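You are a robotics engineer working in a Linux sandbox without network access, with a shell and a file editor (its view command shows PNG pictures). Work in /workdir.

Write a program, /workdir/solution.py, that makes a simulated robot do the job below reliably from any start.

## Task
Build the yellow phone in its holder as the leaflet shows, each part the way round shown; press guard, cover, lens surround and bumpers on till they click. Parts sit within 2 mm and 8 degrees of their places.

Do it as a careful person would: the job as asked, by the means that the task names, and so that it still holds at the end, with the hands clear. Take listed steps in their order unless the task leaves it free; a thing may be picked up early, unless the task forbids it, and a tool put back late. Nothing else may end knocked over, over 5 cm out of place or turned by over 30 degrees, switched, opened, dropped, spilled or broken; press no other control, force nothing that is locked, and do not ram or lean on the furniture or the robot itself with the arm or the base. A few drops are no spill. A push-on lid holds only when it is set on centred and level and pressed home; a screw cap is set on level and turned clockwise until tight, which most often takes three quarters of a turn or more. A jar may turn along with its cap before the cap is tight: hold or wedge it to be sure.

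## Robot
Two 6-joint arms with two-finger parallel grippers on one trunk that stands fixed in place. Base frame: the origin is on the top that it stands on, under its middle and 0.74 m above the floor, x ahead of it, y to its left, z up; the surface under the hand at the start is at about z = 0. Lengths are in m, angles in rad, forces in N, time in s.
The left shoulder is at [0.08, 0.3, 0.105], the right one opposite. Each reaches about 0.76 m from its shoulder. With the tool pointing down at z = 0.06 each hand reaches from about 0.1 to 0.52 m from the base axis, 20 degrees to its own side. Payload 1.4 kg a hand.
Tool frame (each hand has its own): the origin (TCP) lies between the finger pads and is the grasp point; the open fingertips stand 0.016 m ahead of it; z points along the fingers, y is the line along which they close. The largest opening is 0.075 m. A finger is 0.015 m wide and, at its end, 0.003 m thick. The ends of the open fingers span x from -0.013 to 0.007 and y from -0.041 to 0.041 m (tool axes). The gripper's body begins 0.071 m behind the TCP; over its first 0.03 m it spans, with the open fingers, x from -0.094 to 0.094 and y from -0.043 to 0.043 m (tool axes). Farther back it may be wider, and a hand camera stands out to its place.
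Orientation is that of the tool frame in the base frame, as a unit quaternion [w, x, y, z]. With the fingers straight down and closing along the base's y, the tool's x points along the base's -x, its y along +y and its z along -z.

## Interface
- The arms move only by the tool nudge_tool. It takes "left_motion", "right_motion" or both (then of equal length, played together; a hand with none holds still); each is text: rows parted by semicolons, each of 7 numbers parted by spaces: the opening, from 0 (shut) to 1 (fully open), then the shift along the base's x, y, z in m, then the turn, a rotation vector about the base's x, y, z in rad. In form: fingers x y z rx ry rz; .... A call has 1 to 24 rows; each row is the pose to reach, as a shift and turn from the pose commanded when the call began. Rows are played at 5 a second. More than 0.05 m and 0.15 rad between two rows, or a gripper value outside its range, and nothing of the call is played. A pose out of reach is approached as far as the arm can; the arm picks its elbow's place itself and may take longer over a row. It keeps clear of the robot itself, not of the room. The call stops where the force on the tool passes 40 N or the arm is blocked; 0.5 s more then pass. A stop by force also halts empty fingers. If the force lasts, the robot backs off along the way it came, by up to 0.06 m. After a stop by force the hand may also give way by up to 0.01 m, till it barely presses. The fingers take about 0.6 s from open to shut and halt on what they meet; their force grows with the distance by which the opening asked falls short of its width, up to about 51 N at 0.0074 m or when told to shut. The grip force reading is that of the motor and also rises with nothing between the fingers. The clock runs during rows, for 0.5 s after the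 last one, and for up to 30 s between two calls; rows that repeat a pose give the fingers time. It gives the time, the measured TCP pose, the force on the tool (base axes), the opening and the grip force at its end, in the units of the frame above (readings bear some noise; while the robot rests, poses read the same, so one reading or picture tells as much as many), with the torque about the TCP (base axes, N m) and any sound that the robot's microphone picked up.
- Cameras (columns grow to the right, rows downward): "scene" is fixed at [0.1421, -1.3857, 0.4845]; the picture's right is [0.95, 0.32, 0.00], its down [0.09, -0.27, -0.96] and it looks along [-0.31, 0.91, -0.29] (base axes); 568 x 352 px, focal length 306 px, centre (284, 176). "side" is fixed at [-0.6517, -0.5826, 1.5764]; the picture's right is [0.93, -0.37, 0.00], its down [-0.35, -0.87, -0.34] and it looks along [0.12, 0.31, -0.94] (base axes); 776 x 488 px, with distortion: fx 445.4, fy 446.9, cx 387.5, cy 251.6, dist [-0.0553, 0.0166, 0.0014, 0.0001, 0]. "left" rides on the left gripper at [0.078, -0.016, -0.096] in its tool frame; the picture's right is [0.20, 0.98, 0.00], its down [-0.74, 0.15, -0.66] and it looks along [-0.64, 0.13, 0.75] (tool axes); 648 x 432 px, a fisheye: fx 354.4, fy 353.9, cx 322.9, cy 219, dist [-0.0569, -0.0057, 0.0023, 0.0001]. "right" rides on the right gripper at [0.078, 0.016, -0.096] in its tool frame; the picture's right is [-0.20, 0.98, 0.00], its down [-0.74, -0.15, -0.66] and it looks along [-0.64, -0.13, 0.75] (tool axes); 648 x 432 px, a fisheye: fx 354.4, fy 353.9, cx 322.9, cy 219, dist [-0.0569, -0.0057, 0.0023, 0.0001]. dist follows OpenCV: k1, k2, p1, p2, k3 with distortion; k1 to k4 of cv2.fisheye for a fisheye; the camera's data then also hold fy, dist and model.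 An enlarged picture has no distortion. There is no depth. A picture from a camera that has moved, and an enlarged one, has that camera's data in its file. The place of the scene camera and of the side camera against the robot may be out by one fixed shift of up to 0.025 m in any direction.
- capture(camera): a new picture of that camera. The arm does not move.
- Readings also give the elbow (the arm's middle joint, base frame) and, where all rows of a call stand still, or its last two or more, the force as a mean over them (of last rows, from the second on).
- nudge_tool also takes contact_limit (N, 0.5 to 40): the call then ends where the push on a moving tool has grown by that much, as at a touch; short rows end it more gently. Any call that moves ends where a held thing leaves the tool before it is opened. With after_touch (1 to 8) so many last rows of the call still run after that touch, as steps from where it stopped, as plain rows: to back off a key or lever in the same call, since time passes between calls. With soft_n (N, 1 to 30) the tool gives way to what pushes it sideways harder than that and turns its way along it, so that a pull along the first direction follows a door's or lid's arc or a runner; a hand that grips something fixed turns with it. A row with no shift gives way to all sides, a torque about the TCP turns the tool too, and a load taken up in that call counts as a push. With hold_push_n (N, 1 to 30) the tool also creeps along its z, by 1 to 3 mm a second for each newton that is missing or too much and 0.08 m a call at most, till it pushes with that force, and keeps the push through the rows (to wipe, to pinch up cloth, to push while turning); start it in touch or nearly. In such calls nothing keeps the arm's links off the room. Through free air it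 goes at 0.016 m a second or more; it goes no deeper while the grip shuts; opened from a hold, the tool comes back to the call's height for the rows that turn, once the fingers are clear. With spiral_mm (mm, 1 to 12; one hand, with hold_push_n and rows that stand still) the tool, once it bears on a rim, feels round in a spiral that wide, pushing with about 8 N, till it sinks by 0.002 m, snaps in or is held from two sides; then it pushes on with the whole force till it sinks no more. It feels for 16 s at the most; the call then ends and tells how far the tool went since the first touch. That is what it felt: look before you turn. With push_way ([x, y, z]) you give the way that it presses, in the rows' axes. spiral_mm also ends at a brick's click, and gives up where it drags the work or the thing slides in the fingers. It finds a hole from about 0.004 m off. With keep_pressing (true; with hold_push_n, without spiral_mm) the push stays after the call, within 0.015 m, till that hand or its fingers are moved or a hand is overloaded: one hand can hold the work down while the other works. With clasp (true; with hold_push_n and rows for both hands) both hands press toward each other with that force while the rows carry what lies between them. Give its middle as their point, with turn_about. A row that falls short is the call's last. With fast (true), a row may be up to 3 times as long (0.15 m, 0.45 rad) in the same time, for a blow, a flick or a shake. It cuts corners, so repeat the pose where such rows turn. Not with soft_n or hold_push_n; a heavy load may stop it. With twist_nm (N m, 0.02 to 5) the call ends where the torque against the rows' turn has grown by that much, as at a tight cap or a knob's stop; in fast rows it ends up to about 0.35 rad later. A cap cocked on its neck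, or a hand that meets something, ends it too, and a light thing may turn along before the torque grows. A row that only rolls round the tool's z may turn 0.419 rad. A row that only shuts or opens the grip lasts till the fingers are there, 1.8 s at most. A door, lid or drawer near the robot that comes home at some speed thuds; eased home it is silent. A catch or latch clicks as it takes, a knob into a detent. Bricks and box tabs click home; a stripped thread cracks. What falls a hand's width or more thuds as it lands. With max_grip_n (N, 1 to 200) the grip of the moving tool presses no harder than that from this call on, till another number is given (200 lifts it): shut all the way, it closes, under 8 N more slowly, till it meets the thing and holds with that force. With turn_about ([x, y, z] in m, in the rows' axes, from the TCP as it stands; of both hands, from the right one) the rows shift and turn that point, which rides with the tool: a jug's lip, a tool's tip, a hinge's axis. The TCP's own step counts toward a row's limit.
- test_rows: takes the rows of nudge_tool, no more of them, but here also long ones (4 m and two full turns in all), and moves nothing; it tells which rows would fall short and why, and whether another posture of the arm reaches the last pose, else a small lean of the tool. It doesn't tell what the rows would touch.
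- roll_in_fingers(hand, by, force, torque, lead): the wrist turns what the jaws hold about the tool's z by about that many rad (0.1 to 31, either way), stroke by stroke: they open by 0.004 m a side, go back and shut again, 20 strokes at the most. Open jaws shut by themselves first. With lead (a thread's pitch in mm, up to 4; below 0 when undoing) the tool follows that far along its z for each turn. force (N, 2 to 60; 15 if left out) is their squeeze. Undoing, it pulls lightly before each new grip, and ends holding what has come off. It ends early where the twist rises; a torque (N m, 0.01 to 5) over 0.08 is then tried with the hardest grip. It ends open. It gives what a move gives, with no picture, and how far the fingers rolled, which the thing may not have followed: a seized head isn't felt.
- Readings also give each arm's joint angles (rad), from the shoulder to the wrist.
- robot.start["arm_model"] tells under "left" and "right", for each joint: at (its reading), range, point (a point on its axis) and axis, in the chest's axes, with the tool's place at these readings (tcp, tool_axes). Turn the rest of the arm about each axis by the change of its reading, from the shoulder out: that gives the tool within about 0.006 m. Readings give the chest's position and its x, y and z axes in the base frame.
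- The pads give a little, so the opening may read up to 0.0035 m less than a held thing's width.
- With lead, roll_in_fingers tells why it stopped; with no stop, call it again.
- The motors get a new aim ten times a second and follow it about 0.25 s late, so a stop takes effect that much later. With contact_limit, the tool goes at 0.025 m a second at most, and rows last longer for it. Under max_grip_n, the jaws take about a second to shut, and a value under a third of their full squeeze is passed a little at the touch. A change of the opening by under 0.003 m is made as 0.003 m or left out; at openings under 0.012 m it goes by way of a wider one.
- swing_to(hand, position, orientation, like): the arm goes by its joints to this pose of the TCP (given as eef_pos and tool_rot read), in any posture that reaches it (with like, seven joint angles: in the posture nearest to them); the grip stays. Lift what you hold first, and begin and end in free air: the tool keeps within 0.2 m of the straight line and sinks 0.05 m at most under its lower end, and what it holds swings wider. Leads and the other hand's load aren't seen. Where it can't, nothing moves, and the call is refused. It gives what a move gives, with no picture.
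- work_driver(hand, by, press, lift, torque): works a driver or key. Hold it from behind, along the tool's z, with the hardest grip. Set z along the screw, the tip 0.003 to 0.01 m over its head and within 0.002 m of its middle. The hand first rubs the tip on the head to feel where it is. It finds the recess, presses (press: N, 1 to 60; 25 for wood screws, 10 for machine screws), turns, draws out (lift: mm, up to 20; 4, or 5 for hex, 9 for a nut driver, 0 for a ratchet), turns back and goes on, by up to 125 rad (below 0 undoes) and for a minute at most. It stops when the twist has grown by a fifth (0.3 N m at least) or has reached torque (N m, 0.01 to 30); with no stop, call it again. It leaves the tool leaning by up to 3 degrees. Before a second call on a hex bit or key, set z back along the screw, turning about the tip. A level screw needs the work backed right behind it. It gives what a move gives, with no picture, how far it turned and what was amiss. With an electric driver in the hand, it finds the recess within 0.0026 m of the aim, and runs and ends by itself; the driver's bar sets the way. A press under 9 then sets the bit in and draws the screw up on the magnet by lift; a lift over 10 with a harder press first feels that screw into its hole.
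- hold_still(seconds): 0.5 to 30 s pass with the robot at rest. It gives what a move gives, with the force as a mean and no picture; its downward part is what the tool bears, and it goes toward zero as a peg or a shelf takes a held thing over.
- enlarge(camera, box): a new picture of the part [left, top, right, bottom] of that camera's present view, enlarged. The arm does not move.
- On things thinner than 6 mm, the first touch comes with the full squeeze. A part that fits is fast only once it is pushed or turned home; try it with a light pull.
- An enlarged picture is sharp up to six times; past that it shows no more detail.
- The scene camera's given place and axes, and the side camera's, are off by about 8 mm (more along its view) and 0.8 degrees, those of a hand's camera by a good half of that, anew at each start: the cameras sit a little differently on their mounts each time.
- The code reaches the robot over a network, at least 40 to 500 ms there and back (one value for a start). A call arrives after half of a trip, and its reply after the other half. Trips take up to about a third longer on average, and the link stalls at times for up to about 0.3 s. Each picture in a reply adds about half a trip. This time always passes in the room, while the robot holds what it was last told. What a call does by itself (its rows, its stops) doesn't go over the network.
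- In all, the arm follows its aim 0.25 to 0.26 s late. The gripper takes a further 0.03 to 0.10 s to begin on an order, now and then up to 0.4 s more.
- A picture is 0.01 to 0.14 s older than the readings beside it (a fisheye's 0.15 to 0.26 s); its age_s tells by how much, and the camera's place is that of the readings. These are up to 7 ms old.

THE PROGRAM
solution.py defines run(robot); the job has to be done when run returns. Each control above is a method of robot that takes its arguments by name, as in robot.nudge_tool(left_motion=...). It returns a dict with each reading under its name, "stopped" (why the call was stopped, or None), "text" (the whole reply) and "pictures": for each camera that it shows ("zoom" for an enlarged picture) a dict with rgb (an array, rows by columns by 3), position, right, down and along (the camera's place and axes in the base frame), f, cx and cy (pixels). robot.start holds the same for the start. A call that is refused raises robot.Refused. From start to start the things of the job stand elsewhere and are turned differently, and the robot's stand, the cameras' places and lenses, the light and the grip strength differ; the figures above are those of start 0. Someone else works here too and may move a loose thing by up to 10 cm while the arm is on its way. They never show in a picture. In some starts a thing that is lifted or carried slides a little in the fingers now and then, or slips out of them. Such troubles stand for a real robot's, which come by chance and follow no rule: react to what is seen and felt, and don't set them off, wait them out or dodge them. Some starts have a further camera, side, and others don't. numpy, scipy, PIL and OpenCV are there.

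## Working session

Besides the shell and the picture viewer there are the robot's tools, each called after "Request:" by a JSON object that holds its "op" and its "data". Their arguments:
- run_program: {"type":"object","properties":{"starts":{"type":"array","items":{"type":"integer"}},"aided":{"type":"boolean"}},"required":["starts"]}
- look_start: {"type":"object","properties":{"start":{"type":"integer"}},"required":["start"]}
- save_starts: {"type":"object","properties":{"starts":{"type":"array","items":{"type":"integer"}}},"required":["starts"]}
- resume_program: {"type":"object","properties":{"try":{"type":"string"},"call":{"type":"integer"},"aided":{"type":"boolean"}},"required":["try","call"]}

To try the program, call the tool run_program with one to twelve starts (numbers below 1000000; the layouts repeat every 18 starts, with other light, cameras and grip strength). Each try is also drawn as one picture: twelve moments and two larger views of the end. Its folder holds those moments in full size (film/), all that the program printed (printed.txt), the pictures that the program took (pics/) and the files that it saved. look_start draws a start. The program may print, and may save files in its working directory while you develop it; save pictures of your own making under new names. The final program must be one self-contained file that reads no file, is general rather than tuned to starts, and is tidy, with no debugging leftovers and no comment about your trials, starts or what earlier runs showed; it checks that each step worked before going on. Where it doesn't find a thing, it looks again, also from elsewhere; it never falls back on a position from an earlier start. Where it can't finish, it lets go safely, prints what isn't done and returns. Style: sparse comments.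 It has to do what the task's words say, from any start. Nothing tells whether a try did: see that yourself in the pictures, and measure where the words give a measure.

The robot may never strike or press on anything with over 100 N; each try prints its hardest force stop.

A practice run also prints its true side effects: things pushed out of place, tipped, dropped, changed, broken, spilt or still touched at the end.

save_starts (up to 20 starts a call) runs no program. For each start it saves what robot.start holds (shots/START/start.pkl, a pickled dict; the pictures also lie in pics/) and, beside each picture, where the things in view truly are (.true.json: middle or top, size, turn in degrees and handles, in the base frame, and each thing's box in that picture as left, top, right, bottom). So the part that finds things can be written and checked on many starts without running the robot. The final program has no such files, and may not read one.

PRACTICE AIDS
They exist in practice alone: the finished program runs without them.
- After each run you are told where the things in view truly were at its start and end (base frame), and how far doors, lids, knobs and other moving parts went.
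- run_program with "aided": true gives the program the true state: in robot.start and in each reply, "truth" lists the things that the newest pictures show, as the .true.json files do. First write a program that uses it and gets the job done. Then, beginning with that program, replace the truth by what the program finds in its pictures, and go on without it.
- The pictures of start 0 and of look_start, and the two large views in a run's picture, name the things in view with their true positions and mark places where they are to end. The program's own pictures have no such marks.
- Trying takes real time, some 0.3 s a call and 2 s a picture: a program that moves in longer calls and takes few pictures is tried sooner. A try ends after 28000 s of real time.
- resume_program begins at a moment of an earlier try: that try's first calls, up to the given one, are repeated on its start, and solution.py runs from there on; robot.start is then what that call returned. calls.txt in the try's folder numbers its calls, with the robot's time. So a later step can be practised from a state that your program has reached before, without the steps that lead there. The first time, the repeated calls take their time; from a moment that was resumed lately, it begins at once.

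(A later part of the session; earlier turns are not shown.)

```bash
cd /workdir; ls; wc -l src/*; cat build.sh; cat dev/ed.py; diff -r src /tmp/src_0425 && echo same
```

```text
__pycache__
build.sh
dev
lib.py
pics
runs
shots
solution.py
src
start0
truth_all.txt
   117 src/a_geometry.py
   142 src/b_shapes.py
   117 src/c_view.py
   102 src/d_rig.py
   326 src/e_arm.py
    79 src/f_locate.py
    80 src/g_parts.py
   156 src/h_bench.py
   390 src/i_sight.py
   261 src/j_plan.py
   537 src/k_work.py
  2307 total
#!/bin/bash
# ./build.sh                -> final solution.py (lines tagged #DBG removed)
# ./build.sh dev/common.py  -> solution.py with tracing
cd /workdir; cat src/*.py | grep -v '#DBG' > lib.py
if [ $# -eq 0 ]; then cp lib.py solution.py; else cat src/*.py "$@" > solution.py; fi
python3 -m py_compile solution.py && wc -l solution.py
def sub(path, old, new, count=1):
    path='/workdir/src/'+path if '/' not in path else path
    s=open(path).read()
    assert old in s, (path, old[:70])
    open(path,'w').write(s.replace(old,new,count))
def between(path, a, b, new):
    path='/workdir/src/'+path if '/' not in path else path
    s=open(path).read(); i=s.index(a); j=s.index(b,i) if b else len(s)
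    open(path,'w').write(s[:i]+new+s[j:])
same
```

```bash
cd /workdir; cat src/k_work.py | head -420
```

```text
class Job:
    """Both arms and what they know of the bench."""

    def __init__(self, robot):
        self.bench = Bench()
        self.arms = [Arm(robot, side, self.bench.fixed) for side in ('left', 'right')]
        self.refuted, self.refusal = [], robot.Refused

    @property
    def clicked(self):
        return any(arm.clicked for arm in self.arms)

    def go(self, arm, T, grip=None):
        """Rises, crosses over and comes down to T, with the other arm out of the way."""
        for other in self.arms:
            if other is not arm:
                park(other)
        step = gap(T, arm.tool)
        if norm(step[:2]) > 6 or norm(step[3:]) > 0.1:
            if arm.tool[2, 3] < CRUISE - 3:
                arm.rise(CRUISE - arm.tool[2, 3])
            if grip is not None and grip < arm.grip:
                arm.fingers(grip)
            arm.travel(shifted(T, max(CRUISE - T[2, 3], 0) * Z), grip, rest=0)
        if not arm.line(T, grip, pace=10, rest=1):
            arm.bar(T)

    def nearest(self, point):
        return sorted(self.arms, key=lambda arm: norm(point - arm.shoulder) + 60 * arm.parked)

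    def face(self, point, height, rolls, arms=None):
        """Brings a hand to look at a point; gives its arm, or None."""
        for arm in arms or self.nearest(point):
            for T in facing(arm, point, height, rolls):
                try:
                    self.go(arm, T, OPEN)
                    return arm
                except Trouble:
                    continue
        return None

    def look(self, arm, point, radius, rough, *without):
        """An enlarged view round a point. What it shows of the phone or the mat corrects the hand's pose."""
        view = arm.look(point, radius)
        others = self.bench.solids(point, 2 * radius, *without)
        if arm.load:
            others += placed(arm.load.part.kind.shape.solids, arm.tool @ arm.load.hold)
        covered = any(part.seated and part.kind is COVER for part in self.bench.parts)
        doubt, reaches = ([3, 3, 2.5] + [0.5 * DEG] * 3, (7, 4, 2, 1, 0.5)) if rough else (
            [1, 1, 1] + [0.2 * DEG] * 3, (2, 1, 0.5))
        trust = (1, 0, 0) if OUTER.covers(point[None])[0] and radius < 100 else (1, 0.3, 0.6)
        fit = arm.fit_rig(view, doubt, reaches, trust, covered, others)
        trace('  rig %.2f' % fit.support, fit.count, gap(fit.T, arm.tool)[:3], gap(fit.T, arm.tool)[3:] / DEG, 'sd', np.sqrt(np.diag(fit.covariance))[:3])  #DBG
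        arm.height_known = fit.count > 30 and fit.support > 0.4 and fit.covariance[2, 2] < 0.25
        if fit.count > 30 and fit.support > 0.4:
            if rough and fit.count > 80 and len(arm.sightings) < 30:
                arm.note_sighting(fit)
            arm.local = gap(fit.T, arm.true_pose(arm.q, arm.errors))
        view.T = arm.camera
        return view

    def scan(self, point, roll, arms=None):
        """A view from high up of what lies round a point, with its arm; or None."""
        rolls = (roll, 0.7 * roll, 0) if roll else (0, 1.3, -1.3)
        if arm := self.face(point, 150, rolls, arms):
            view = self.look(arm, point, 110, True)
            log('tile', arm, view, P=point)  #DBG
            return view, arm
        return None

    def is_new(self, part):
        return self.bench.lacks(part.kind) and not part.among(self.refuted) and not any(
            part.overlaps(other) for other in self.bench.parts)

    def survey(self):
        """Finds the phone with both hands, then the leaflet and the parts."""
        for arm, other in zip(self.arms, self.arms[::-1]):
            park(other)
            settle_in(arm)
        self.bench.add_robot(*(arm.shoulder for arm in self.arms))
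        scans = []
        for arm in self.arms[::-1]:
            for point, roll in tiles(arm, self.bench.robot):
                if not any(norm(point - seen) < 1 for _, _, seen in scans) and (scan := self.scan(point, roll, [arm])):
                    scans.append((*scan, point))
        foot = find_leaflet([view for view, _, _ in scans])
        trace('leaflet', foot is not None and foot[:2, 3])  #DBG
        if foot is not None:
            self.bench.add_leaflet(foot)
        for thorough in (False, True):
            kinds = [kind for kind in KINDS if self.bench.lacks(kind)]
            for part in by_worth(part for view, arm, point in scans if kinds
                                 for part in sift(Sight(view, arm, self.bench), kinds, point, (340, 340), thorough)):
                if (thorough or part.sure) and self.is_new(part):
                    self.bench.add(part)
                    trace('  adopt', describe(part))  #DBG

    def leads(self, kind, near, shift):
        """Likely finds of a part, first round a point and then all over the bench; the doubtful ones last."""
        near = np.r_[near[:2], MAT_TOP]
        around = [(near, 0)] + [(near + turn(Z * a * DEG) @ X * 60, roll)
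                                for a, roll in ((0, 1.3), (90, -1.3), (180, 1.3), (270, -1.3))]
        everywhere = sorted((tile for arm in self.arms for tile in tiles(arm, self.bench.robot)),
                            key=lambda tile: norm(tile[0] - near))
        doubtful = []
        for stops in (around, everywhere):
            for point, roll in stops:
                if scan := self.scan(point + shift, roll):
                    sight = Sight(*scan, self.bench)
                    found = by_worth(sift(sight, [kind], point + shift, (340, 340), True) + [
                        part for part in sight.traced(kind, point) if part.support > 0.6 and part.share > -0.3])
                    trace('  leads', [describe(part) for part in found[:3]])  #DBG
                    doubtful += found
                    yield from (part for part in found if part.sure)
            fresh = (part for part in by_worth(doubtful) if self.is_new(part))
            yield from islice(fresh, 2 if stops is around else 5)

    def search(self, kind, near):
        for shift in (0 * X, 30 * X + 45 * Y, 30 * X - 45 * Y):
            for lead in self.leads(kind, near, shift):
                if self.is_new(lead) and (part := self.inspect(lead)):
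                    return part
            self.refuted.clear()
            # It may have been taken for another part.
            for other in list(self.bench.parts):
                if other in self.bench.parts and not other.seated and self.bench.lacks(kind) and mistakable(kind, other.kind):
                    self.inspect(other)
            if not self.bench.lacks(kind):
                raise Trouble(f'the {kind.name} was taken for another part')
        raise Lost(f'the {kind.name} was not found')

    def inspect(self, part):
        """Has a close look at a part, from more sides if in doubt. Gives it as it truly lies, or None."""
        kind, point = part.kind, part.middle
        self.bench.parts = [known for known in self.bench.parts if known is not part]
        rivals = [other for other in KINDS if mistakable(kind, other) and (
            self.bench.lacks(other) or any(known.kind is other and not known.sure for known in self.bench.parts))]
        sights, guesses, best = [], [], None
        for rolls in ((0, 0.7, -0.7), (1.3, 1.8, 0.7), (-1.3, -1.8, -0.7)):
            if arm := self.face(point, 55, rolls):
                sights.append(Sight(self.look(arm, point, max(60, kind.radius + 20), True), arm, self.bench))
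                guesses += sights[-1].examine(rivals, part)[:6]
                best = next(iter(by_worth(agreed(sights, guesses) if sights[1:] else guesses)), None)
                trace('  inspect', describe(best))  #DBG
                log('inspect', arm, sights[-1].view, parts=[best])  #DBG
                if plain(best, sights) if best and best.worth > 0 else sights[1:]:
                    break
        if best and best.kind is BUMPER:
            sight = max(sights, key=lambda sight: abs(sight.facing(best)))
            if sight.closed_end_shows(best) != (sight.facing(best) > 0):
                best.T = sights[-1].laid(BUMPER, BUMPER.twins(best.T)[0]).T
        if best:
            ground = self.bench.relief().at(apply(best.T, best.kind.shape.faces[:, :3]))
            rest = levelled(best, ground.max())
            if np.ptp(ground) < 0.1 and (abs(gap(rest.T, best.T)[2:5]) < (1.5, 2.5 * DEG, 2.5 * DEG)).all():
                best.T = rest.T
        # Whether a part is in its place can be felt later, so there its outline is proof enough.
        if best and best.support > 0.4 and (best.share > min(0, 1 - 1.5 * best.support) or (
                best.share > -0.45 and best.worth > 0 and lies_at(best, nearest_place(best)) and not best.among(self.refuted))):
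            if not self.bench.lacks(best.kind):
                self.bench.parts.remove(min((known for known in self.bench.parts if known.kind is best.kind and not known.seated),
                                            key=lambda known: known.worth))
            self.bench.add(best)
            if best.kind is kind:
                return best
        self.refuted.append(part)
        return None

    def feel_ground(self, arm, T):
        """Learns the hand's height by touching what lies under the open fingers at T."""
        relief, tips = self.bench.relief(), hand_points(arm.opening - 0.6, arm.opening, 0)
        for depth in range(5, 14, 4):
            arm.line(shifted(T, (relief.lift(T, tips) - depth) * Z), pace=2, rest=1)
            if arm.read[2, 3] - arm.aim[2, 3] > 3:
                trace('  ground', relief.lift(arm.tool, tips))  #DBG
                arm.local[2] += np.clip(relief.lift(arm.tool, tips), -4, 4)
                return

    def track(self, arm, move, rough):
        """Finds the part anew from the hand that is about to take it."""
        part = move.part
        sight = Sight(self.look(arm, part.middle, max(60, part.kind.radius + 15), rough, part), arm, self.bench, [part])
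        shift, spin = (3, 4) if rough else (1.5, 2)
        doubt = doubt_in(pose(), (shift, shift, 0.05), (0.1, 0.1, spin)) if part.flat else doubt_in(
            pose(), (shift, shift, 0.5), [spin] * 3)
        seen = sight.follow(part, 2 * shift, doubt)
        trace('  track', describe(seen), gap(seen.T, part.T)[:3], gap(seen.T, part.T)[3:] / DEG)  #DBG
        log('track', arm, sight.view, parts=[seen])  #DBG
        if seen.support < 0.35 or seen.share < -0.55 or seen.T[:3, 2] @ part.T[:3, 2] < 0.7:
            arm.barred.append(part.T @ inv(move.hold))
            raise Trouble(f'the {part.kind.name} is not as it was')
        part.T = seen.T
        return part.T @ inv(move.hold)

    def pick(self, move):
        arm, part = move.arm, move.part
        tool = part.T @ inv(move.hold)
        up = unit(Z - tool[:3, 1] * tool[2, 1])
        self.go(arm, shifted(tool, 18 * up), move.opening)
        tool, between = self.track(arm, move, True), False
        for _ in range(5):
            if not between:
                arm.line(shifted(tool, (part.kind.size[2] + 5) * up), pace=4)
                arm.settle(shifted(tool, (part.kind.size[2] + 5) * up), 1)
                tool = self.track(arm, move, False)
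                if not arm.line(tool, pace=3):
                    arm.bar(tool)
                if part.flat and not arm.height_known and part.bottom < 1:
                    self.feel_ground(arm, tool)
            between = arm.settle(tool, 0.6, 0.35, min(2 + (move.opening - move.width) / 4, 4))
            tool = self.track(arm, move, False)
            miss = gap(tool, arm.tool)[:3] @ tool[:3, :3]
            trace('  miss', miss)  #DBG
            if (abs(miss) < (1.2, 1, 0.6 if part.kind.chunky else 0.45)).all():
                break
        # Rubber is met gently, lest it shoot out of the fingers.
        grip, force = (7, 5) if part.kind is BUMPER else (0, 18)
        arm.fingers(grip, max_grip_n=force)
        arm.fingers(0)
        trace('  held', arm.opening, move.width)  #DBG
        if not -(4.5 if part.kind is BUMPER else 2.2) < arm.opening - move.width < 1.2:
            arm.barred.append(tool)
            raise Trouble(f'the fingers did not get hold of the {part.kind.name}')
        # The pads have centred the part and squared it to themselves.
        hold = inv(arm.tool) @ part.T
        way = hold[:3, :3] @ move.hold[1, :3]
        hold = shifted(hold, spin=np.cross(way, Y) * (Z + X if part.kind.symmetry else X))
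        move.hold = shifted(hold, -apply(hold, part.kind.body.z[1] / 2 * Z)[1] * Y)
        arm.load = move
        self.bench.parts.remove(part)
        arm.rise(8, pace=4)

    def shove(self, part, planner):
        """Pushes a part along the ground with one finger, if there is a way to."""
        arm = min(self.arms, key=lambda arm: norm(part.middle - arm.shoulder))
        park(arm)
        for (start, end), opening in planner.shoves(arm, part)[:100]:
            inward = unit((arm.shoulder - start[:3, 3]) * (1, 1, 0))
            above = shifted(start, CRUISE * Z)
            if arm.allows(shifted(np.array([shifted(above, -70 * inward), above, start, end]), 3 * inward), opening):
                break
        else:
            return False
        trace('===== shove', arm.side, start[:3, 3], end[:3, 3], start[:3, 2], opening)  #DBG
        move = Move(arm, part, inv(start) @ part.T, 0, opening, None, 0)
        self.go(arm, shifted(start, 20 * Z), opening)
        off = gap(self.track(arm, move, True), start)[:3] * (1, 1, 0)
        arm.settle(shifted(start, off + (part.kind.size[2] + 5) * Z), 1)
        self.feel_ground(arm, shifted(start, off))
        arm.line(shifted(start, off + 0.5 * Z), pace=3, rest=1)
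        arm.line(shifted(end, off + 0.5 * Z), pace=4, rest=1)
        part.T = shifted(part.T, end[:3, 3] - start[:3, 3])
        arm.line(shifted(arm.tool, 3 * unit(start[:3, 3] - end[:3, 3])), pace=4)
        arm.rise(15, pace=5)
        return True

    def drag(self, part, angle):
        """Draws a part along under the shut fingertips, at an angle to the way onto the phone."""
        way = turn(Z * angle) @ unit(np.clip(part.middle, -35 * Y, 35 * Y) - part.middle * (1, 1, 0) + 1e-6 * X)
        hull, step = apply(part.T, part.kind.body.hull()), min(2 * part.kind.radius, 40) * way
        lead = 0.3 * part.middle + 0.7 * hull[hull @ way > (hull @ way).max() - 3].mean(0)
        ground = self.bench.relief(part).at(apply(part.T, part.kind.shape.faces[:, :3]) + step).max()
        if not (arm := self.face(lead, 55, (0, 0.7, -0.7))):
            raise Trouble(f'no way to take the {part.kind.name}')
        trace('===== shove drag', arm.side, lead, step)  #DBG
        self.look(arm, lead, 60, True)
        top = pose(np.r_[lead[:2], hull[:, 2].max() + 4], arm.tool[:3, :3])
        arm.fingers(0)
        arm.settle(top, 1)
        top[2, 3] = min(lead[2], ground + part.kind.body.z[1]) - 4
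        arm.line(top, pace=3, rest=1)
        arm.line(shifted(top, step), pace=4, rest=1)
        part.T = shifted(part.T, step / 2)
        arm.rise(20, pace=5)

    def in_hand(self, arm, move, view, prior, rough):
        """The hold as the view shows it."""
        part, tool = Part(move.part.kind, arm.tool @ move.hold), arm.tool
        sight = Sight(view, arm, self.bench)
        if rough:
            seen = sight.follow(part, 4, doubt_in(tool, (1.5, 0.3, 1.5), (0.5, 6, 0.7)), tool[:3, 1])
            slide = gap(seen.T, part.T)
            if norm(slide[:3]) > 1.2 or norm(slide[3:]) > 3 * DEG:
                prior = inv(tool) @ seen.T
            trace('  slide', describe(seen), slide[:3], slide[3:] / DEG)  #DBG
            part = seen
        seen = sight.judge(part.kind, part.T, doubt_in(tool, (0.4, 0.25, 0.25), (0.3, 0.6, 0.6)), (1, 0.6, 0.4), tool @ prior)
        if seen.support < 0.65:
            slid = sight.follow(seen, 3, doubt_in(tool, (1.5, 0.4, 1), (3, 6, 2)), tool[:3, 1])
            if slid.support > max(seen.support + 0.15, 0.55):
                trace('  slide', describe(slid), gap(slid.T, seen.T)[:3], gap(slid.T, seen.T)[3:] / DEG)  #DBG
                seen, prior = slid, inv(tool) @ slid.T
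        move.hold = inv(tool) @ seen.T
        trace('  in hand', describe(seen), gap(move.hold, prior)[:3], gap(move.hold, prior)[3:] / DEG)  #DBG
        log('in hand', arm, view, parts=[seen])  #DBG
        return prior

    def let_go(self, arm):
        """Opens just enough. Fingers that jam on something would lift it, so they try again higher up."""
        move, opening = arm.load, min(arm.load.width + 2.6, OPEN)
        for _ in range(4):
            move.part.T, arm.load = arm.tool @ move.hold, None
            arm.fingers(opening, max_grip_n=200)
            arm.fingers(opening)
            if arm.opening > opening - 0.8:
                break
            trace('  JAMMED', arm.opening, opening)  #DBG
            arm.fingers(0)
            arm.rise(2, pace=1)
        self.bench.parts.append(move.part)
        arm.rise(14, pace=3)

    def stage(self, move):
        """Sets the held part down on the mat."""
        arm, relief = move.arm, self.bench.relief()
        self.go(arm, shifted(move.goal @ inv(move.hold), 10 * Z))
        view = self.look(arm, arm.tool[:3, 3], 65, True)
        self.in_hand(arm, move, view, move.hold, True)
        goal = move.goal if tilt_of(move.goal @ inv(move.hold)) > 139 * DEG else arm.tool @ move.hold
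        tool = goal @ inv(move.hold)
        points = np.vstack([move.outline, hand_points(move.width, move.width + 3, 0)])
        tool = shifted(tool, relief.lift(tool, points) * Z)
        arm.settle(shifted(tool, 2 * Z), 1)
        arm.line(shifted(tool, -1.2 * Z), pace=1, rest=1)
        self.let_go(arm)

    def line_up(self, move, prior, height, rough=False):
        """Looks at the held part and gives its miss from the pose at that height over its goal."""
        arm, goal = move.arm, move.goal
        view = self.look(arm, goal[:3, 3] + 5 * Z, view_radius(move.part.kind, goal), rough)
        prior[:] = self.in_hand(arm, move, view, prior, rough)
        miss = gap(shifted(goal, height * Z), arm.tool @ move.hold)
        trace('  miss', miss[:3], miss[3:] / DEG)  #DBG
        return norm(miss[:2]) + abs(miss[5]) * move.part.kind.radius / 2, -miss[2]

    def insert(self, move):
        """Lines the held part up over its place, and lowers it in or lets it drop the last bit."""
        arm, kind, relief, prior = move.arm, move.part.kind, self.bench.relief(), move.hold.copy()

        def at(height):
            return shifted(move.goal @ inv(move.hold), height * Z)

        high = max(kind.mouth, move.clear(relief)) + 2.5
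        self.go(arm, at(high + 3))
        self.line_up(move, prior, high + 3, True)
        caught = True
        for k in range(7):
            low = max(kind.mouth, move.drop(relief)) + 0.8
            if caught and high > low + 3:
                for _ in range(3):
                    arm.settle(at(high), 0.5)
                    if self.line_up(move, prior, high)[0] < 0.6:
                        break
                arm.line(at(low), pace=2)
            arm.settle(at(low), 0.35, 0.45)
            aside, above = self.line_up(move, prior, low)
            caught = above > 1.3
            trace('  down %.1f/%.1f/%.1f' % (high, low, above))  #DBG
            if aside < 0.36 + 0.07 * k and above < 0.7 + 0.1 * k:
                break
        drop = move.drop(relief)
        trace('  drop', drop, 'mouth', kind.mouth)  #DBG
        if drop < kind.mouth - 0.5:
            arm.circle(at(drop - 1.5), np.r_[0, 1, 2, 2.5, np.linspace(3, 0, 12)], 0.15)
            if drop > 0.5:
                arm.circle(at(drop + 0.3), np.linspace(2, 0, 8))
        self.let_go(arm)

    def touch(self, arm, top, height):
        """Comes down lightly on something; if the hand strays on the way, again with that made up for."""
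        aim = top
        for k in range(3):
            if k:
                trace('  STRAY', gap(arm.tool, top)[:2])  #DBG
                aim = shifted(aim, 0.8 * gap(top, arm.tool)[:3] * (1, 1, 0))
                arm.rise(height + 4, pace=4)
            arm.settle(shifted(aim, height * Z), 0.7)
            arm.line(shifted(aim, -5 * Z), pace=2, rest=1)
            if norm(gap(top, arm.tool)[:2]) < 2.2:
                break

    def push(self, arm, top, most):
        """Presses ever harder, keeping the hand from tipping, till it clicks."""
        lean = np.zeros(3)
        for depth in range(13, 100, 7):
            if self.clicked or arm.force[2] > most or not arm.line(shifted(top, -depth * Z, lean), pace=3, rest=1):
                break
            lean += gap(top, arm.tool)[3:]
        arm.line(shifted(top, -4 * Z), pace=8, rest=1)

    def seat(self, part):
        """Presses a part home, rubbing it about if it sits too high, and checks that it is in."""
        kind, goal = part.kind, nearest_place(part)
        point, radius = goal[:3, 3] + 3 * Z, view_radius(part.kind, goal)
        part.T = goal
        options = [(*pressing_pose(arm, part, self.bench.relief(), self.bench.relief(part)), arm) for arm in self.arms]
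        _, top, opening, arm = min(options, key=lambda option: option[0])
        if top is None:
            raise Trouble(f'no way to press the {kind.name}')
        if arm.parked:
            self.go(arm, shifted(top, 20 * Z), OPEN)
        for rub in (0, 4, 6):
            sight = Sight(self.look(arm, point, radius, not arm.local.any(), part), arm, self.bench, [part])
            seen = sight.follow(Part(kind, shifted(goal, kind.clicks * Z)), 3, doubt_in(goal, (1.5, 1.5, 0.7), (4, 4, 4)))
            off = gap(seen.T, goal)
            trace('  left', describe(seen), off[:3], off[3:] / DEG)  #DBG
            log('left', arm, sight.view, parts=[seen])  #DBG
            if seen.support < 0.3 or seen.share < -0.6 or not lies_at(seen, goal):
                break
            self.go(arm, shifted(top, 9 * Z), opening)
            self.look(arm, point, radius, True)
            if rub:
                self.touch(arm, shifted(top, off[:3] * (1, 1, 0)), 5 + kind.clicks)
                arm.circle(shifted(top, -3 * Z), np.r_[0, 1, 2, 3, [rub] * 6, np.linspace(rub, 0, 12)], 0)
                arm.rise(8, pace=4)
            self.touch(arm, top, 3 + kind.clicks)
            if kind.clicks:
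                self.push(arm, top, kind.push)
```

```bash
cd /workdir; sed -n 420,540p src/k_work.py; cat src/j_plan.py
```

```text
                self.push(arm, top, kind.push)
                part.seated = self.clicked
                trace('  pressed', rub, '0', self.clicked, arm.side)  #DBG
            else:
                self.look(arm, point, radius, False)
                heights = heights_over(part, arm.tool)
                part.seated = heights.min() < 1.1 and heights.max() > -1.1 and off[2] < 2 and norm(off[3:5]) < 5.5 * DEG
                trace('  pressed', rub, 'high %.2f %.2f' % (heights.min(), heights.max()), gap(arm.tool, top)[:2])  #DBG
            arm.rise(16, pace=5)
            if part.seated:
                return
            arm.fingers(OPEN)
            if not kind.clicks and heights.max() < -1.4:
                self.bench.parts.remove(part)
                self.refuted.append(part)
                raise Trouble(f'the {kind.name} is not where it seemed to be')
        part.T = seen.T if seen.support > 0.3 else goal
        raise Trouble(f'the {kind.name} did not go home')

    def free_hands(self):
        """Sets down what a hand still holds, and lifts it clear."""
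        for arm in self.arms:
            if arm.load:
                part = arm.load.part
                spot = min(free_spots([arm], part.kind, self.bench.relief()), key=lambda spot: norm(spot - arm.tool[:3, 3]))
                arm.load.goal = pose(spot + 5 * Z, (arm.tool @ arm.load.hold)[:3, :3])
                self.stage(arm.load)
            elif not arm.parked and arm.tool[2, 3] < CRUISE - 3:
                arm.fingers(max(arm.grip, min(arm.opening + 4, OPEN)) if arm.opening > 3 else arm.grip, max_grip_n=200)
                arm.rise(CRUISE - arm.tool[2, 3], pace=6)

    def install(self, kind, place):
        near, coaxed, angle = place[:3, 3], False, 0
        for arm in self.arms:
            arm.clicked, arm.barred = False, []
        for _ in range(24):
            try:
                self.free_hands()
                loose = [part for part in self.bench.parts if part.kind is kind and not part.seated]
                part = min(loose, key=lambda part: norm(part.middle - place[:3, 3]), default=None)
                near = part.middle if part else near
                part = part and self.inspect(part) or self.search(kind, near)
                planner = Planner(self.arms, self.bench, part, place)
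                move = planner.plan(part)
                if lies_at(part, place) and not (move and coaxed):
                    coaxed = True
                    return self.seat(part)
                if not move:
                    for arm in self.arms:
                        arm.barred.clear()
                    if not self.shove(part, planner):
                        self.drag(part, angle)
                        angle += 2.4
                    continue
                trace('=====', kind.name, move.arm.side, 'final' if move.final else 'relay', 'cost %.1f' % move.cost, 'hold', move.hold[:3, 3], 'tilts', 180 - tilt_of(part.T @ inv(move.hold)) / DEG, 180 - tilt_of(move.goal @ inv(move.hold)) / DEG, move.width, move.opening, move.goal[:3, 3])  #DBG
                self.pick(move)
                self.arms[0].clicked = self.arms[1].clicked = coaxed = False
                if not move.final:
                    self.stage(move)
                    continue
                self.insert(move)
                coaxed = True
                return self.seat(part)
            except Slipped as trouble:
                print(f'{kind.name}: it slipped out of the fingers')
                trace('!!! slipped')  #DBG
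                fallen = trouble.args[0]
                fallen.T = shifted(fallen.T, self.bench.relief().lift(fallen.T, kind.hull) * Z)
                self.bench.parts.append(fallen)
            except (Trouble, self.refusal) as trouble:
                print(f'{kind.name}: {trouble}')
                trace('!!!', trouble)  #DBG
        raise Lost(f'the {kind.name} is not in its place')


def mistakable(kind, other):
    return 0.6 < other.radius / kind.radius < 1.6


def nearest_place(part):
    """Of the poses that are right for a part, the one nearest to its own."""
    places = [T for place in part.kind.places for T in part.kind.alike(place)]
    return min(places, key=lambda T: norm(gap(T, part.T) * (1, 1, 1, 10, 10, 10)))


def lies_at(part, place):
    """Whether a part is so near its place that a finger can coax it in."""
    offs = gap(part.kind.alike(place), part.T)
    return norm(offs[0, :2]) < 5 and norm(offs[:, 3:]).min() < 25 * DEG


def heights_over(part, tool):
    """How far the shut fingers stand over a part, were they a little off to this side or that."""
    relief = Relief()
    relief.add(part)
    return -relief.lift(shifted(tool, 0.7 * np.array([X, Y, -X, -Y])), hand_points(-0.6, 0, 0))


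def view_radius(kind, goal):
    """Wide enough to show the part and the nearer end of the phone."""
    return max(45, kind.radius + 15, 92 - abs(goal[1, 3]))


def run(robot):
    job = Job(robot)
    steps = [(kind, place) for kind in KINDS for place in kind.places]
    try:
        job.survey()
        while steps:
            job.install(*steps[0])
            steps.pop(0)
    except (Trouble, Lost, robot.Refused) as trouble:
        print(f'Gave up: {trouble}. Not built in:', ', '.join(kind.name for kind, _ in steps))
    for step in (job.free_hands, *(partial(park, arm) for arm in job.arms)):
        try:
            step()
        except (Trouble, robot.Refused) as trouble:
            print(trouble)


TILTS = np.array([0, 8, -8, 16, -16, 24, -24, 30, -32, 34, -39, -45]) * DEG
EASY = 9.0


class Move:
    """A way to take a part to a goal. The hold is the part's pose in the tool's axes."""

    def __init__(self, arm, part, hold, width, opening, goal, cost):
        self.arm, self.part, self.hold, self.goal, self.cost = arm, part, hold, goal, cost
        self.width, self.opening, self.final = width, opening, False

    @property
    def outline(self):
        return apply(self.hold, self.part.kind.hull)

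    def drop(self, relief):
        """How far over the goal the part must be let go for the fingers to have room."""
        return max(relief.lift(self.goal @ inv(self.hold), hand_points(self.width, self.width + 2.5, 0.3)), 0)

    def clear(self, relief):
        """The height over the goal at which neither part nor hand would touch, were they somewhat off."""
        points = np.vstack([apply(self.hold, self.part.kind.shape.edges[:, :3]), hand_points(self.width, self.width, 0)])
        return relief.lift(shifted(self.goal @ inv(self.hold), 3 * np.array([X, Y, -X, -Y])), points).max()


def closing_ways(part):
    """The lines along which the fingers can close on a part, with its width along each."""
    R, size = part.T[:3, :3], part.kind.size
    if part.kind.symmetry:
        return [(s * R[:, i], size[i]) for i in (0, 1) for s in (1, -1) if abs(R[2, i]) < 0.65 and size[i] < 66]
    if abs(R[2, 2]) > 0.97:
        return [(R @ turn(Z * a) @ X, size[0]) for a in np.arange(0, 360, 15) * DEG]
    return [(s * unit(np.cross(Z, R[:, 2])), size[0]) for s in (1, -1)]


def pad_area(part, tools):
    """The area in which a pad meets the part, and its middle's distance from the part's."""
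    pad = np.stack(np.meshgrid(np.linspace(-5, 5, 11), 0, -np.arange(0.1, 9, 0.2)), -1).reshape(-1, 3)
    half = np.r_[part.kind.body.half, part.kind.body.z[1] / 2]
    holds = inv(part.T @ pose(half[2] * Z)) @ tools
    points = pad @ np.swapaxes(holds[:, :3, :3], 1, 2) + holds[:, None, :3, 3]
    on = (abs(points) < half).all(-1)
    if not part.kind.symmetry:
        on &= norm(points[..., :2]) < 1.5
    # The very end of a pad holds poorly.
    on = on * np.clip(-pad[:, 2] - 0.5, 0.1, 1)
    count = on.sum(1)
    return count * (0.2 if part.kind.symmetry else 0.5), norm(
        (points * on[..., None]).sum(1) / np.maximum(count, 1)[:, None] * (1, 1, 0.3))


def grasp_families(part, relief):
    """For each closing line and tilt, the tool poses that hold the part and touch nothing else."""
    kind = part.kind
    body = apply(part.T, kind.body.hull())
    middle, height = body.mean(0), kind.body.z[1]
    for way, width in closing_ways(part):
        down = unit(way[2] * way - Z)
        side = np.cross(way, down)
        top, span = ((middle - body) @ down).max(), ((body - middle) @ side).max()
        openings = np.minimum(width + np.array([10, 6, 3.5, 3]), OPEN)
        rooms = [hand_points(width, opening, margin) for opening, margin in zip(openings, (1.5, 1, 0.3, 0))]
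        for tilt in TILTS:
            depths = [d - 5.6 * abs(np.sin(tilt)) for d in (0.75, 1.4, 1.9, 2.4, 3.0, 3.8, 4.6, 5.6, 6.8, 8, 10)
                      if d < 2 * top + 1.5 + 3 * abs(tilt)]
            offsets = (0, 15, -15, 30, -30) if span > 50 else np.array([0, 2, -2, 4, -4, 6.5, -6.5]) + 4 * tilt
            spots = np.array([middle + side * u + down * (d - top) for u in offsets for d in depths])
            tools = pose(spots, turn(way * tilt) @ np.c_[side, way, down])
            area, lever = pad_area(part, tools)
            # As a last resort the fingers may bear on what is beside the part.
            free = np.array([relief.lift(tools, room) < limit for room, limit in zip(rooms, [-min(0.6, height / 5)] * 3 + [min(1, height / 3)])])
            choice = free.argmax(0)
            cost = 25 / (area + 1) + 1.2 * lever / (span + 3) + 4 * tilt ** 2 + np.array([0, 0.5, 2, 7])[choice]
            good = free.any(0) & (area > (7 if height > 2 else 1))
            if good.any():
                yield tools[good], width, openings[choice[good]], cost[good]


def reach_cost(arm, tools, opening):
    margin = np.minimum(arm.ease(tools, opening), arm.ease(shifted(tools, 30 * Z), opening) + 0.02)
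    return np.where(margin > 0.02, np.interp(margin, (0.02, 0.05, 0.25), (4, 1, 0)), np.inf)


def transfers(arms, part, goals, extra, relief, slack):
    """The best move to each goal that can be reached, cheapest first. Drops over slack count against it."""
    families = list(grasp_families(part, relief))
    if not families or not len(goals):
        return []
    carries = goals @ inv(part.T)
    firsts = np.array([family[0][0] for family in families])
    lasts = carries @ firsts[:, None]
    reach = np.full((len(arms),) + lasts.shape[:2], np.inf)
    opening = max(family[2].max() for family in families)
    for cost, arm in zip(reach, arms):
        first = reach_cost(arm, firsts, opening)
        rows, columns = np.nonzero(np.isfinite(first)[:, None] & (lasts[..., 2, 2] < -0.68))
        if len(rows):
            cost[rows, columns] = first[rows] + reach_cost(arm, lasts[rows, columns], opening)
    bounds = reach.min(0) + np.array([family[3].min() for family in families])[:, None] + extra
    moves = {}
    for i, k in zip(*np.unravel_index(np.argsort(bounds, None)[:400], bounds.shape)):
        if bounds[i, k] < (moves[k].cost if k in moves else np.inf):
            tools, width, openings, costs = families[i]
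            drop = np.maximum(relief.lift(carries[k] @ tools, hand_points(width, width + 2.5, 0.3)), 0)
            total = bounds[i, k] - costs.min() + costs + 0.1 * drop + 0.8 * np.maximum(drop - slack, 0)
            j = total.argmin()
            if drop[j] < slack + 7 and (k not in moves or total[j] < moves[k].cost):
                moves[k] = Move(arms[reach[:, i, k].argmin()], part, inv(tools[j]) @ part.T, width, openings[j],
                                goals[k], total[j])
    return sorted(moves.values(), key=lambda move: move.cost)


def free_spots(arms, kind, relief):
    """Roomy points of the mat: one handy for each arm and one for both."""
    points = np.stack(np.mgrid[-170:190:2, -270:270:2, :1], -1)[:, :, 0] + MAT_TOP * Z
    room = 2 * cv2.distanceTransform((relief.at(points) == MAT_TOP).astype(np.uint8), cv2.DIST_L2, 5)
    room -= min(kind.radius, 45)
    awkward = [abs(norm(points - arm.shoulder) - 330) + 0.3 * norm(points) for arm in arms]
    costs = [cost + 4 * np.maximum(30 - room, 0) + 1000 * (room < 8) for cost in awkward + [np.max(awkward, 0)]]
    return np.unique([points.reshape(-1, 3)[cost.argmin()] for cost in costs], axis=0)


def resting_poses(part, up, spots, leans):
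    """Poses on the mat in which the part's own direction `up` is on top, or nearly so."""
    now = part.T[2, :3]
    for lean in leans:
        top = turn(unit(np.cross(up, now)) * min(lean, np.arccos(np.clip(up @ now, -1, 1)))) @ up
        R = Rotation.align_vectors([Z], [top])[0].as_matrix()
        R = turn(Z * np.arange(0, 360, 30)[:, None] * DEG) @ R
        for spot in spots:
            centres = spot - (part.kind.hull - part.kind.middle).dot(top).min() * Z
            for T in pose(centres - R @ part.kind.middle, R):
                yield T, lean


def sides_of(part):
    """The directions of the part that can be on top when it rests, from upright to upside down."""
    now = part.T[2, :3]
    across = [X, -X, Y, -Y] if part.kind.symmetry or abs(now[2]) > 0.97 else [unit(now * (1, 1, 0))]
    return [[Z], across if part.kind.chunky else [], [-Z]]


def levelled(part, ground):
    """The part as it comes to rest on level ground of that height."""
    R = part.T[:3, :3]
    up = max(sum(sides_of(part), []), key=lambda up: up @ R[2])
    R = Rotation.align_vectors([Z], [R @ up])[0].as_matrix() @ R
    rest = Part(part.kind, pose(part.middle - R @ part.kind.middle, R))
    rest.T[2, 3] += ground - rest.bottom
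    return rest


class Planner:
    """Chooses the next move for a part: to its place, or first onto the mat to turn it or take it anew."""

    def __init__(self, arms, bench, part, place):
        self.arms, self.place, self.relief = arms, place, bench.relief(part)
        self.spots = free_spots(arms, part.kind, self.relief)

    def staging(self, part, ups, leans):
        options = [option for up in ups if up @ part.T[2, :3] > -0.3
                   for option in resting_poses(part, up, self.spots, leans)]
        goals = np.array([T for T, _ in options]).reshape(-1, 4, 4)
        yaws = np.arctan2(goals[:, 1, 0], goals[:, 0, 0]) * (part.kind.symmetry or 0)
        tall = goals[:, 2, :3].dot(part.kind.size * (1, 1, 0)) ** 2 / part.kind.radius ** 2
        extra = np.array([4 * lean for _, lean in options]) + tall - (goals[:, 2, 2] > 0.9) * (np.cos(yaws) - 1) / 2
        clear = np.all([self.relief.lift(shifted(goals, 4 * way), part.kind.shape.faces[:, :3]) < 0.5
                        for way in (X, Y, -X, -Y)], 0)
        return transfers(self.arms, part, goals[clear], extra[clear], self.relief, 0)

    def progress(self, part):
        """The moves that bring a part to its place or nearer to upright."""
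        rank = np.digitize(-part.T[2, 2], (-0.7, 0.7))
        if tilt_of(part.T) > 6 * DEG:
            for ups in sides_of(part)[:rank + (not part.flat)]:
                moves = [move for move in self.staging(part, ups, (0, 6 * DEG, 13 * DEG)) if move.cost < 2 * EASY]
                if moves:
                    return moves
            return []
        moves = transfers(self.arms, part, part.kind.alike(self.place), 0, self.relief, part.kind.mouth - 1)
        for move in moves:
            move.final = True
        return moves

    def plan(self, part):
        moves = self.progress(part)
        if moves and moves[0].final and moves[0].cost < EASY:
            return moves[0]
        options = [move for move in moves if not move.final][:8]
        if not options:
            sides = sum(sides_of(part), [])
            options = self.staging(part, [max(sides, key=lambda up: up @ part.T[2, :3])], (0,))[:12]
        limit = moves[0].cost - 2 if moves and moves[0].final else 1.5 * EASY
        for move in options:
            if any(onward.cost < limit for onward in self.progress(levelled(Part(part.kind, move.goal), MAT_TOP))):
                return move
        return next(iter(moves + options), None)

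    def shoves(self, arm, part):
        """Ways to push a part that cannot be taken to where it can, best first: the tool's two poses and the opening."""
        found = []
        yaw = np.arctan2(part.T[1, 0], part.T[0, 0])
        for way in turn(Z * (yaw + np.arange(0, 360, 22.5)[:, None] * DEG)) @ X:
            lifts = self.relief.lift(shifted(part.T, np.arange(0, 54, 3)[:, None] * way), part.kind.shape.faces[:, :3])
            length = 3 * np.r_[lifts > max(lifts[0], 0) + 0.7, True].argmax() - 9
            options = []
            for tools, opening in strokes(part, way, length, self.relief) if length > 10 else []:
                q, margins = arm.joints_for(tools)
                room = arm.chain.room(q, opening).min()
                if margins.min() > 0.05 and room > -10:
                    options.append((8 * (1 + tools[0, 2, 2]) - min(room, 20) / 3, tools, opening))
            if options:
                moved = Part(part.kind, shifted(part.T, length * way))
                ground = self.relief.at(apply(moved.T, part.kind.shape.faces[:, :3]))
                onward = self.plan(levelled(moved, ground.max()))
                extra = (onward.cost if onward else 25) + abs(ground - MAT_TOP).mean() + np.ptp(ground) - length / 8
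                found += [(cost + extra, *rest) for cost, *rest in options]
        return [option[1:] for option in sorted(found, key=lambda option: option[0])]


def strokes(part, way, length, relief):
    """First and last poses in which the hind one of the open fingers pushes a part along the ground."""
    hull, side = apply(part.T, part.kind.body.hull()), np.cross(way, Z)
    rear, span = (hull @ way).min(), np.ptp(hull @ way) + 8
    top = hull[hull @ way < rear + 3, 2].max()
    for opening, sign, tilt in product((OPEN, span) if span <= OPEN else (), (1, -1), TILTS):
        R = turn(way * sign * tilt) @ np.c_[-sign * side, sign * way, -Z]
        spot = way * (rear - 3 + opening / 2) + side * (part.middle @ side)
        tools = pose(spot + np.arange(-2, length + 2, 2)[:, None] * way - R[:, 0] * np.sign(-R[2, 0].round(2)) * 2, R)
        level = relief.lift(tools, hand_points(opening - 2, opening, 1)).max()
        if level - 6.6 * abs(R[2, 0]) < top - 0.9:
            yield shifted(tools[[1, -1]], (level - 1) * Z), opening


def pressing_pose(arm, part, relief, beside):
    """The cost, tool pose and opening with which the fingertips bear on the part's top and on nothing beside it."""
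    # The surround is a ring: a fingertip goes aslant across each of its long sides.
    opening = 21.0 * (part.kind is SURROUND)
    way = part.middle - arm.shoulder
    leans = np.arange(-4, 5)[:, None] * 8 * DEG
    if opening:
        R = (turn(Z * np.array([48, 132, 228, 312])[:, None] * DEG) @ DOWN @ turn(leans * Y)[:, None]).reshape(-1, 3, 3)
    else:
        rolls = turn(Z * np.arange(0, 360, 15)[:, None] * DEG) @ DOWN
        R = (turn(leans * unit(np.cross(Z, way)))[:, None] @ rolls).reshape(-1, 3, 3)
    R = R[np.isfinite(reach_cost(arm, pose(part.middle, R), opening))]
    if not len(R):
        return np.inf, None, opening
    shifts = np.stack(np.mgrid[-2:3, -2:3, :1], -1).reshape(-1, 3) * 1.2 * (not opening)
    # A leaning fingertip touches with its lowest corner, which is to come down near the middle.
    low = R[:, :, 0] * np.clip(-R[:, 2, :1] * 30, -5, 5)
    tools = pose(part.middle + shifts[:, None] - low, R).reshape(-1, 4, 4)
    tools = shifted(tools, relief.lift(tools, hand_points(opening - 0.6, opening, 0))[:, None] * Z)
    room = np.array([beside.lift(tools, hand_points(opening - 0.6, opening, margin)) < -0.3 for margin in (0.3, 1, 2, 3)])
    cost = (reach_cost(arm, tools, opening) + 6 * (1 + tools[:, 2, 2]) ** 0.5 + 0.4 * np.repeat(norm(shifts), len(R))
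            + np.where(arm.parked, 1.3, 0.4 * norm(gap(tools, arm.tool)[:, 3:])) - room.sum(0) - 5 * room[0])
    return cost.min(), tools[cost.argmin()], opening
```

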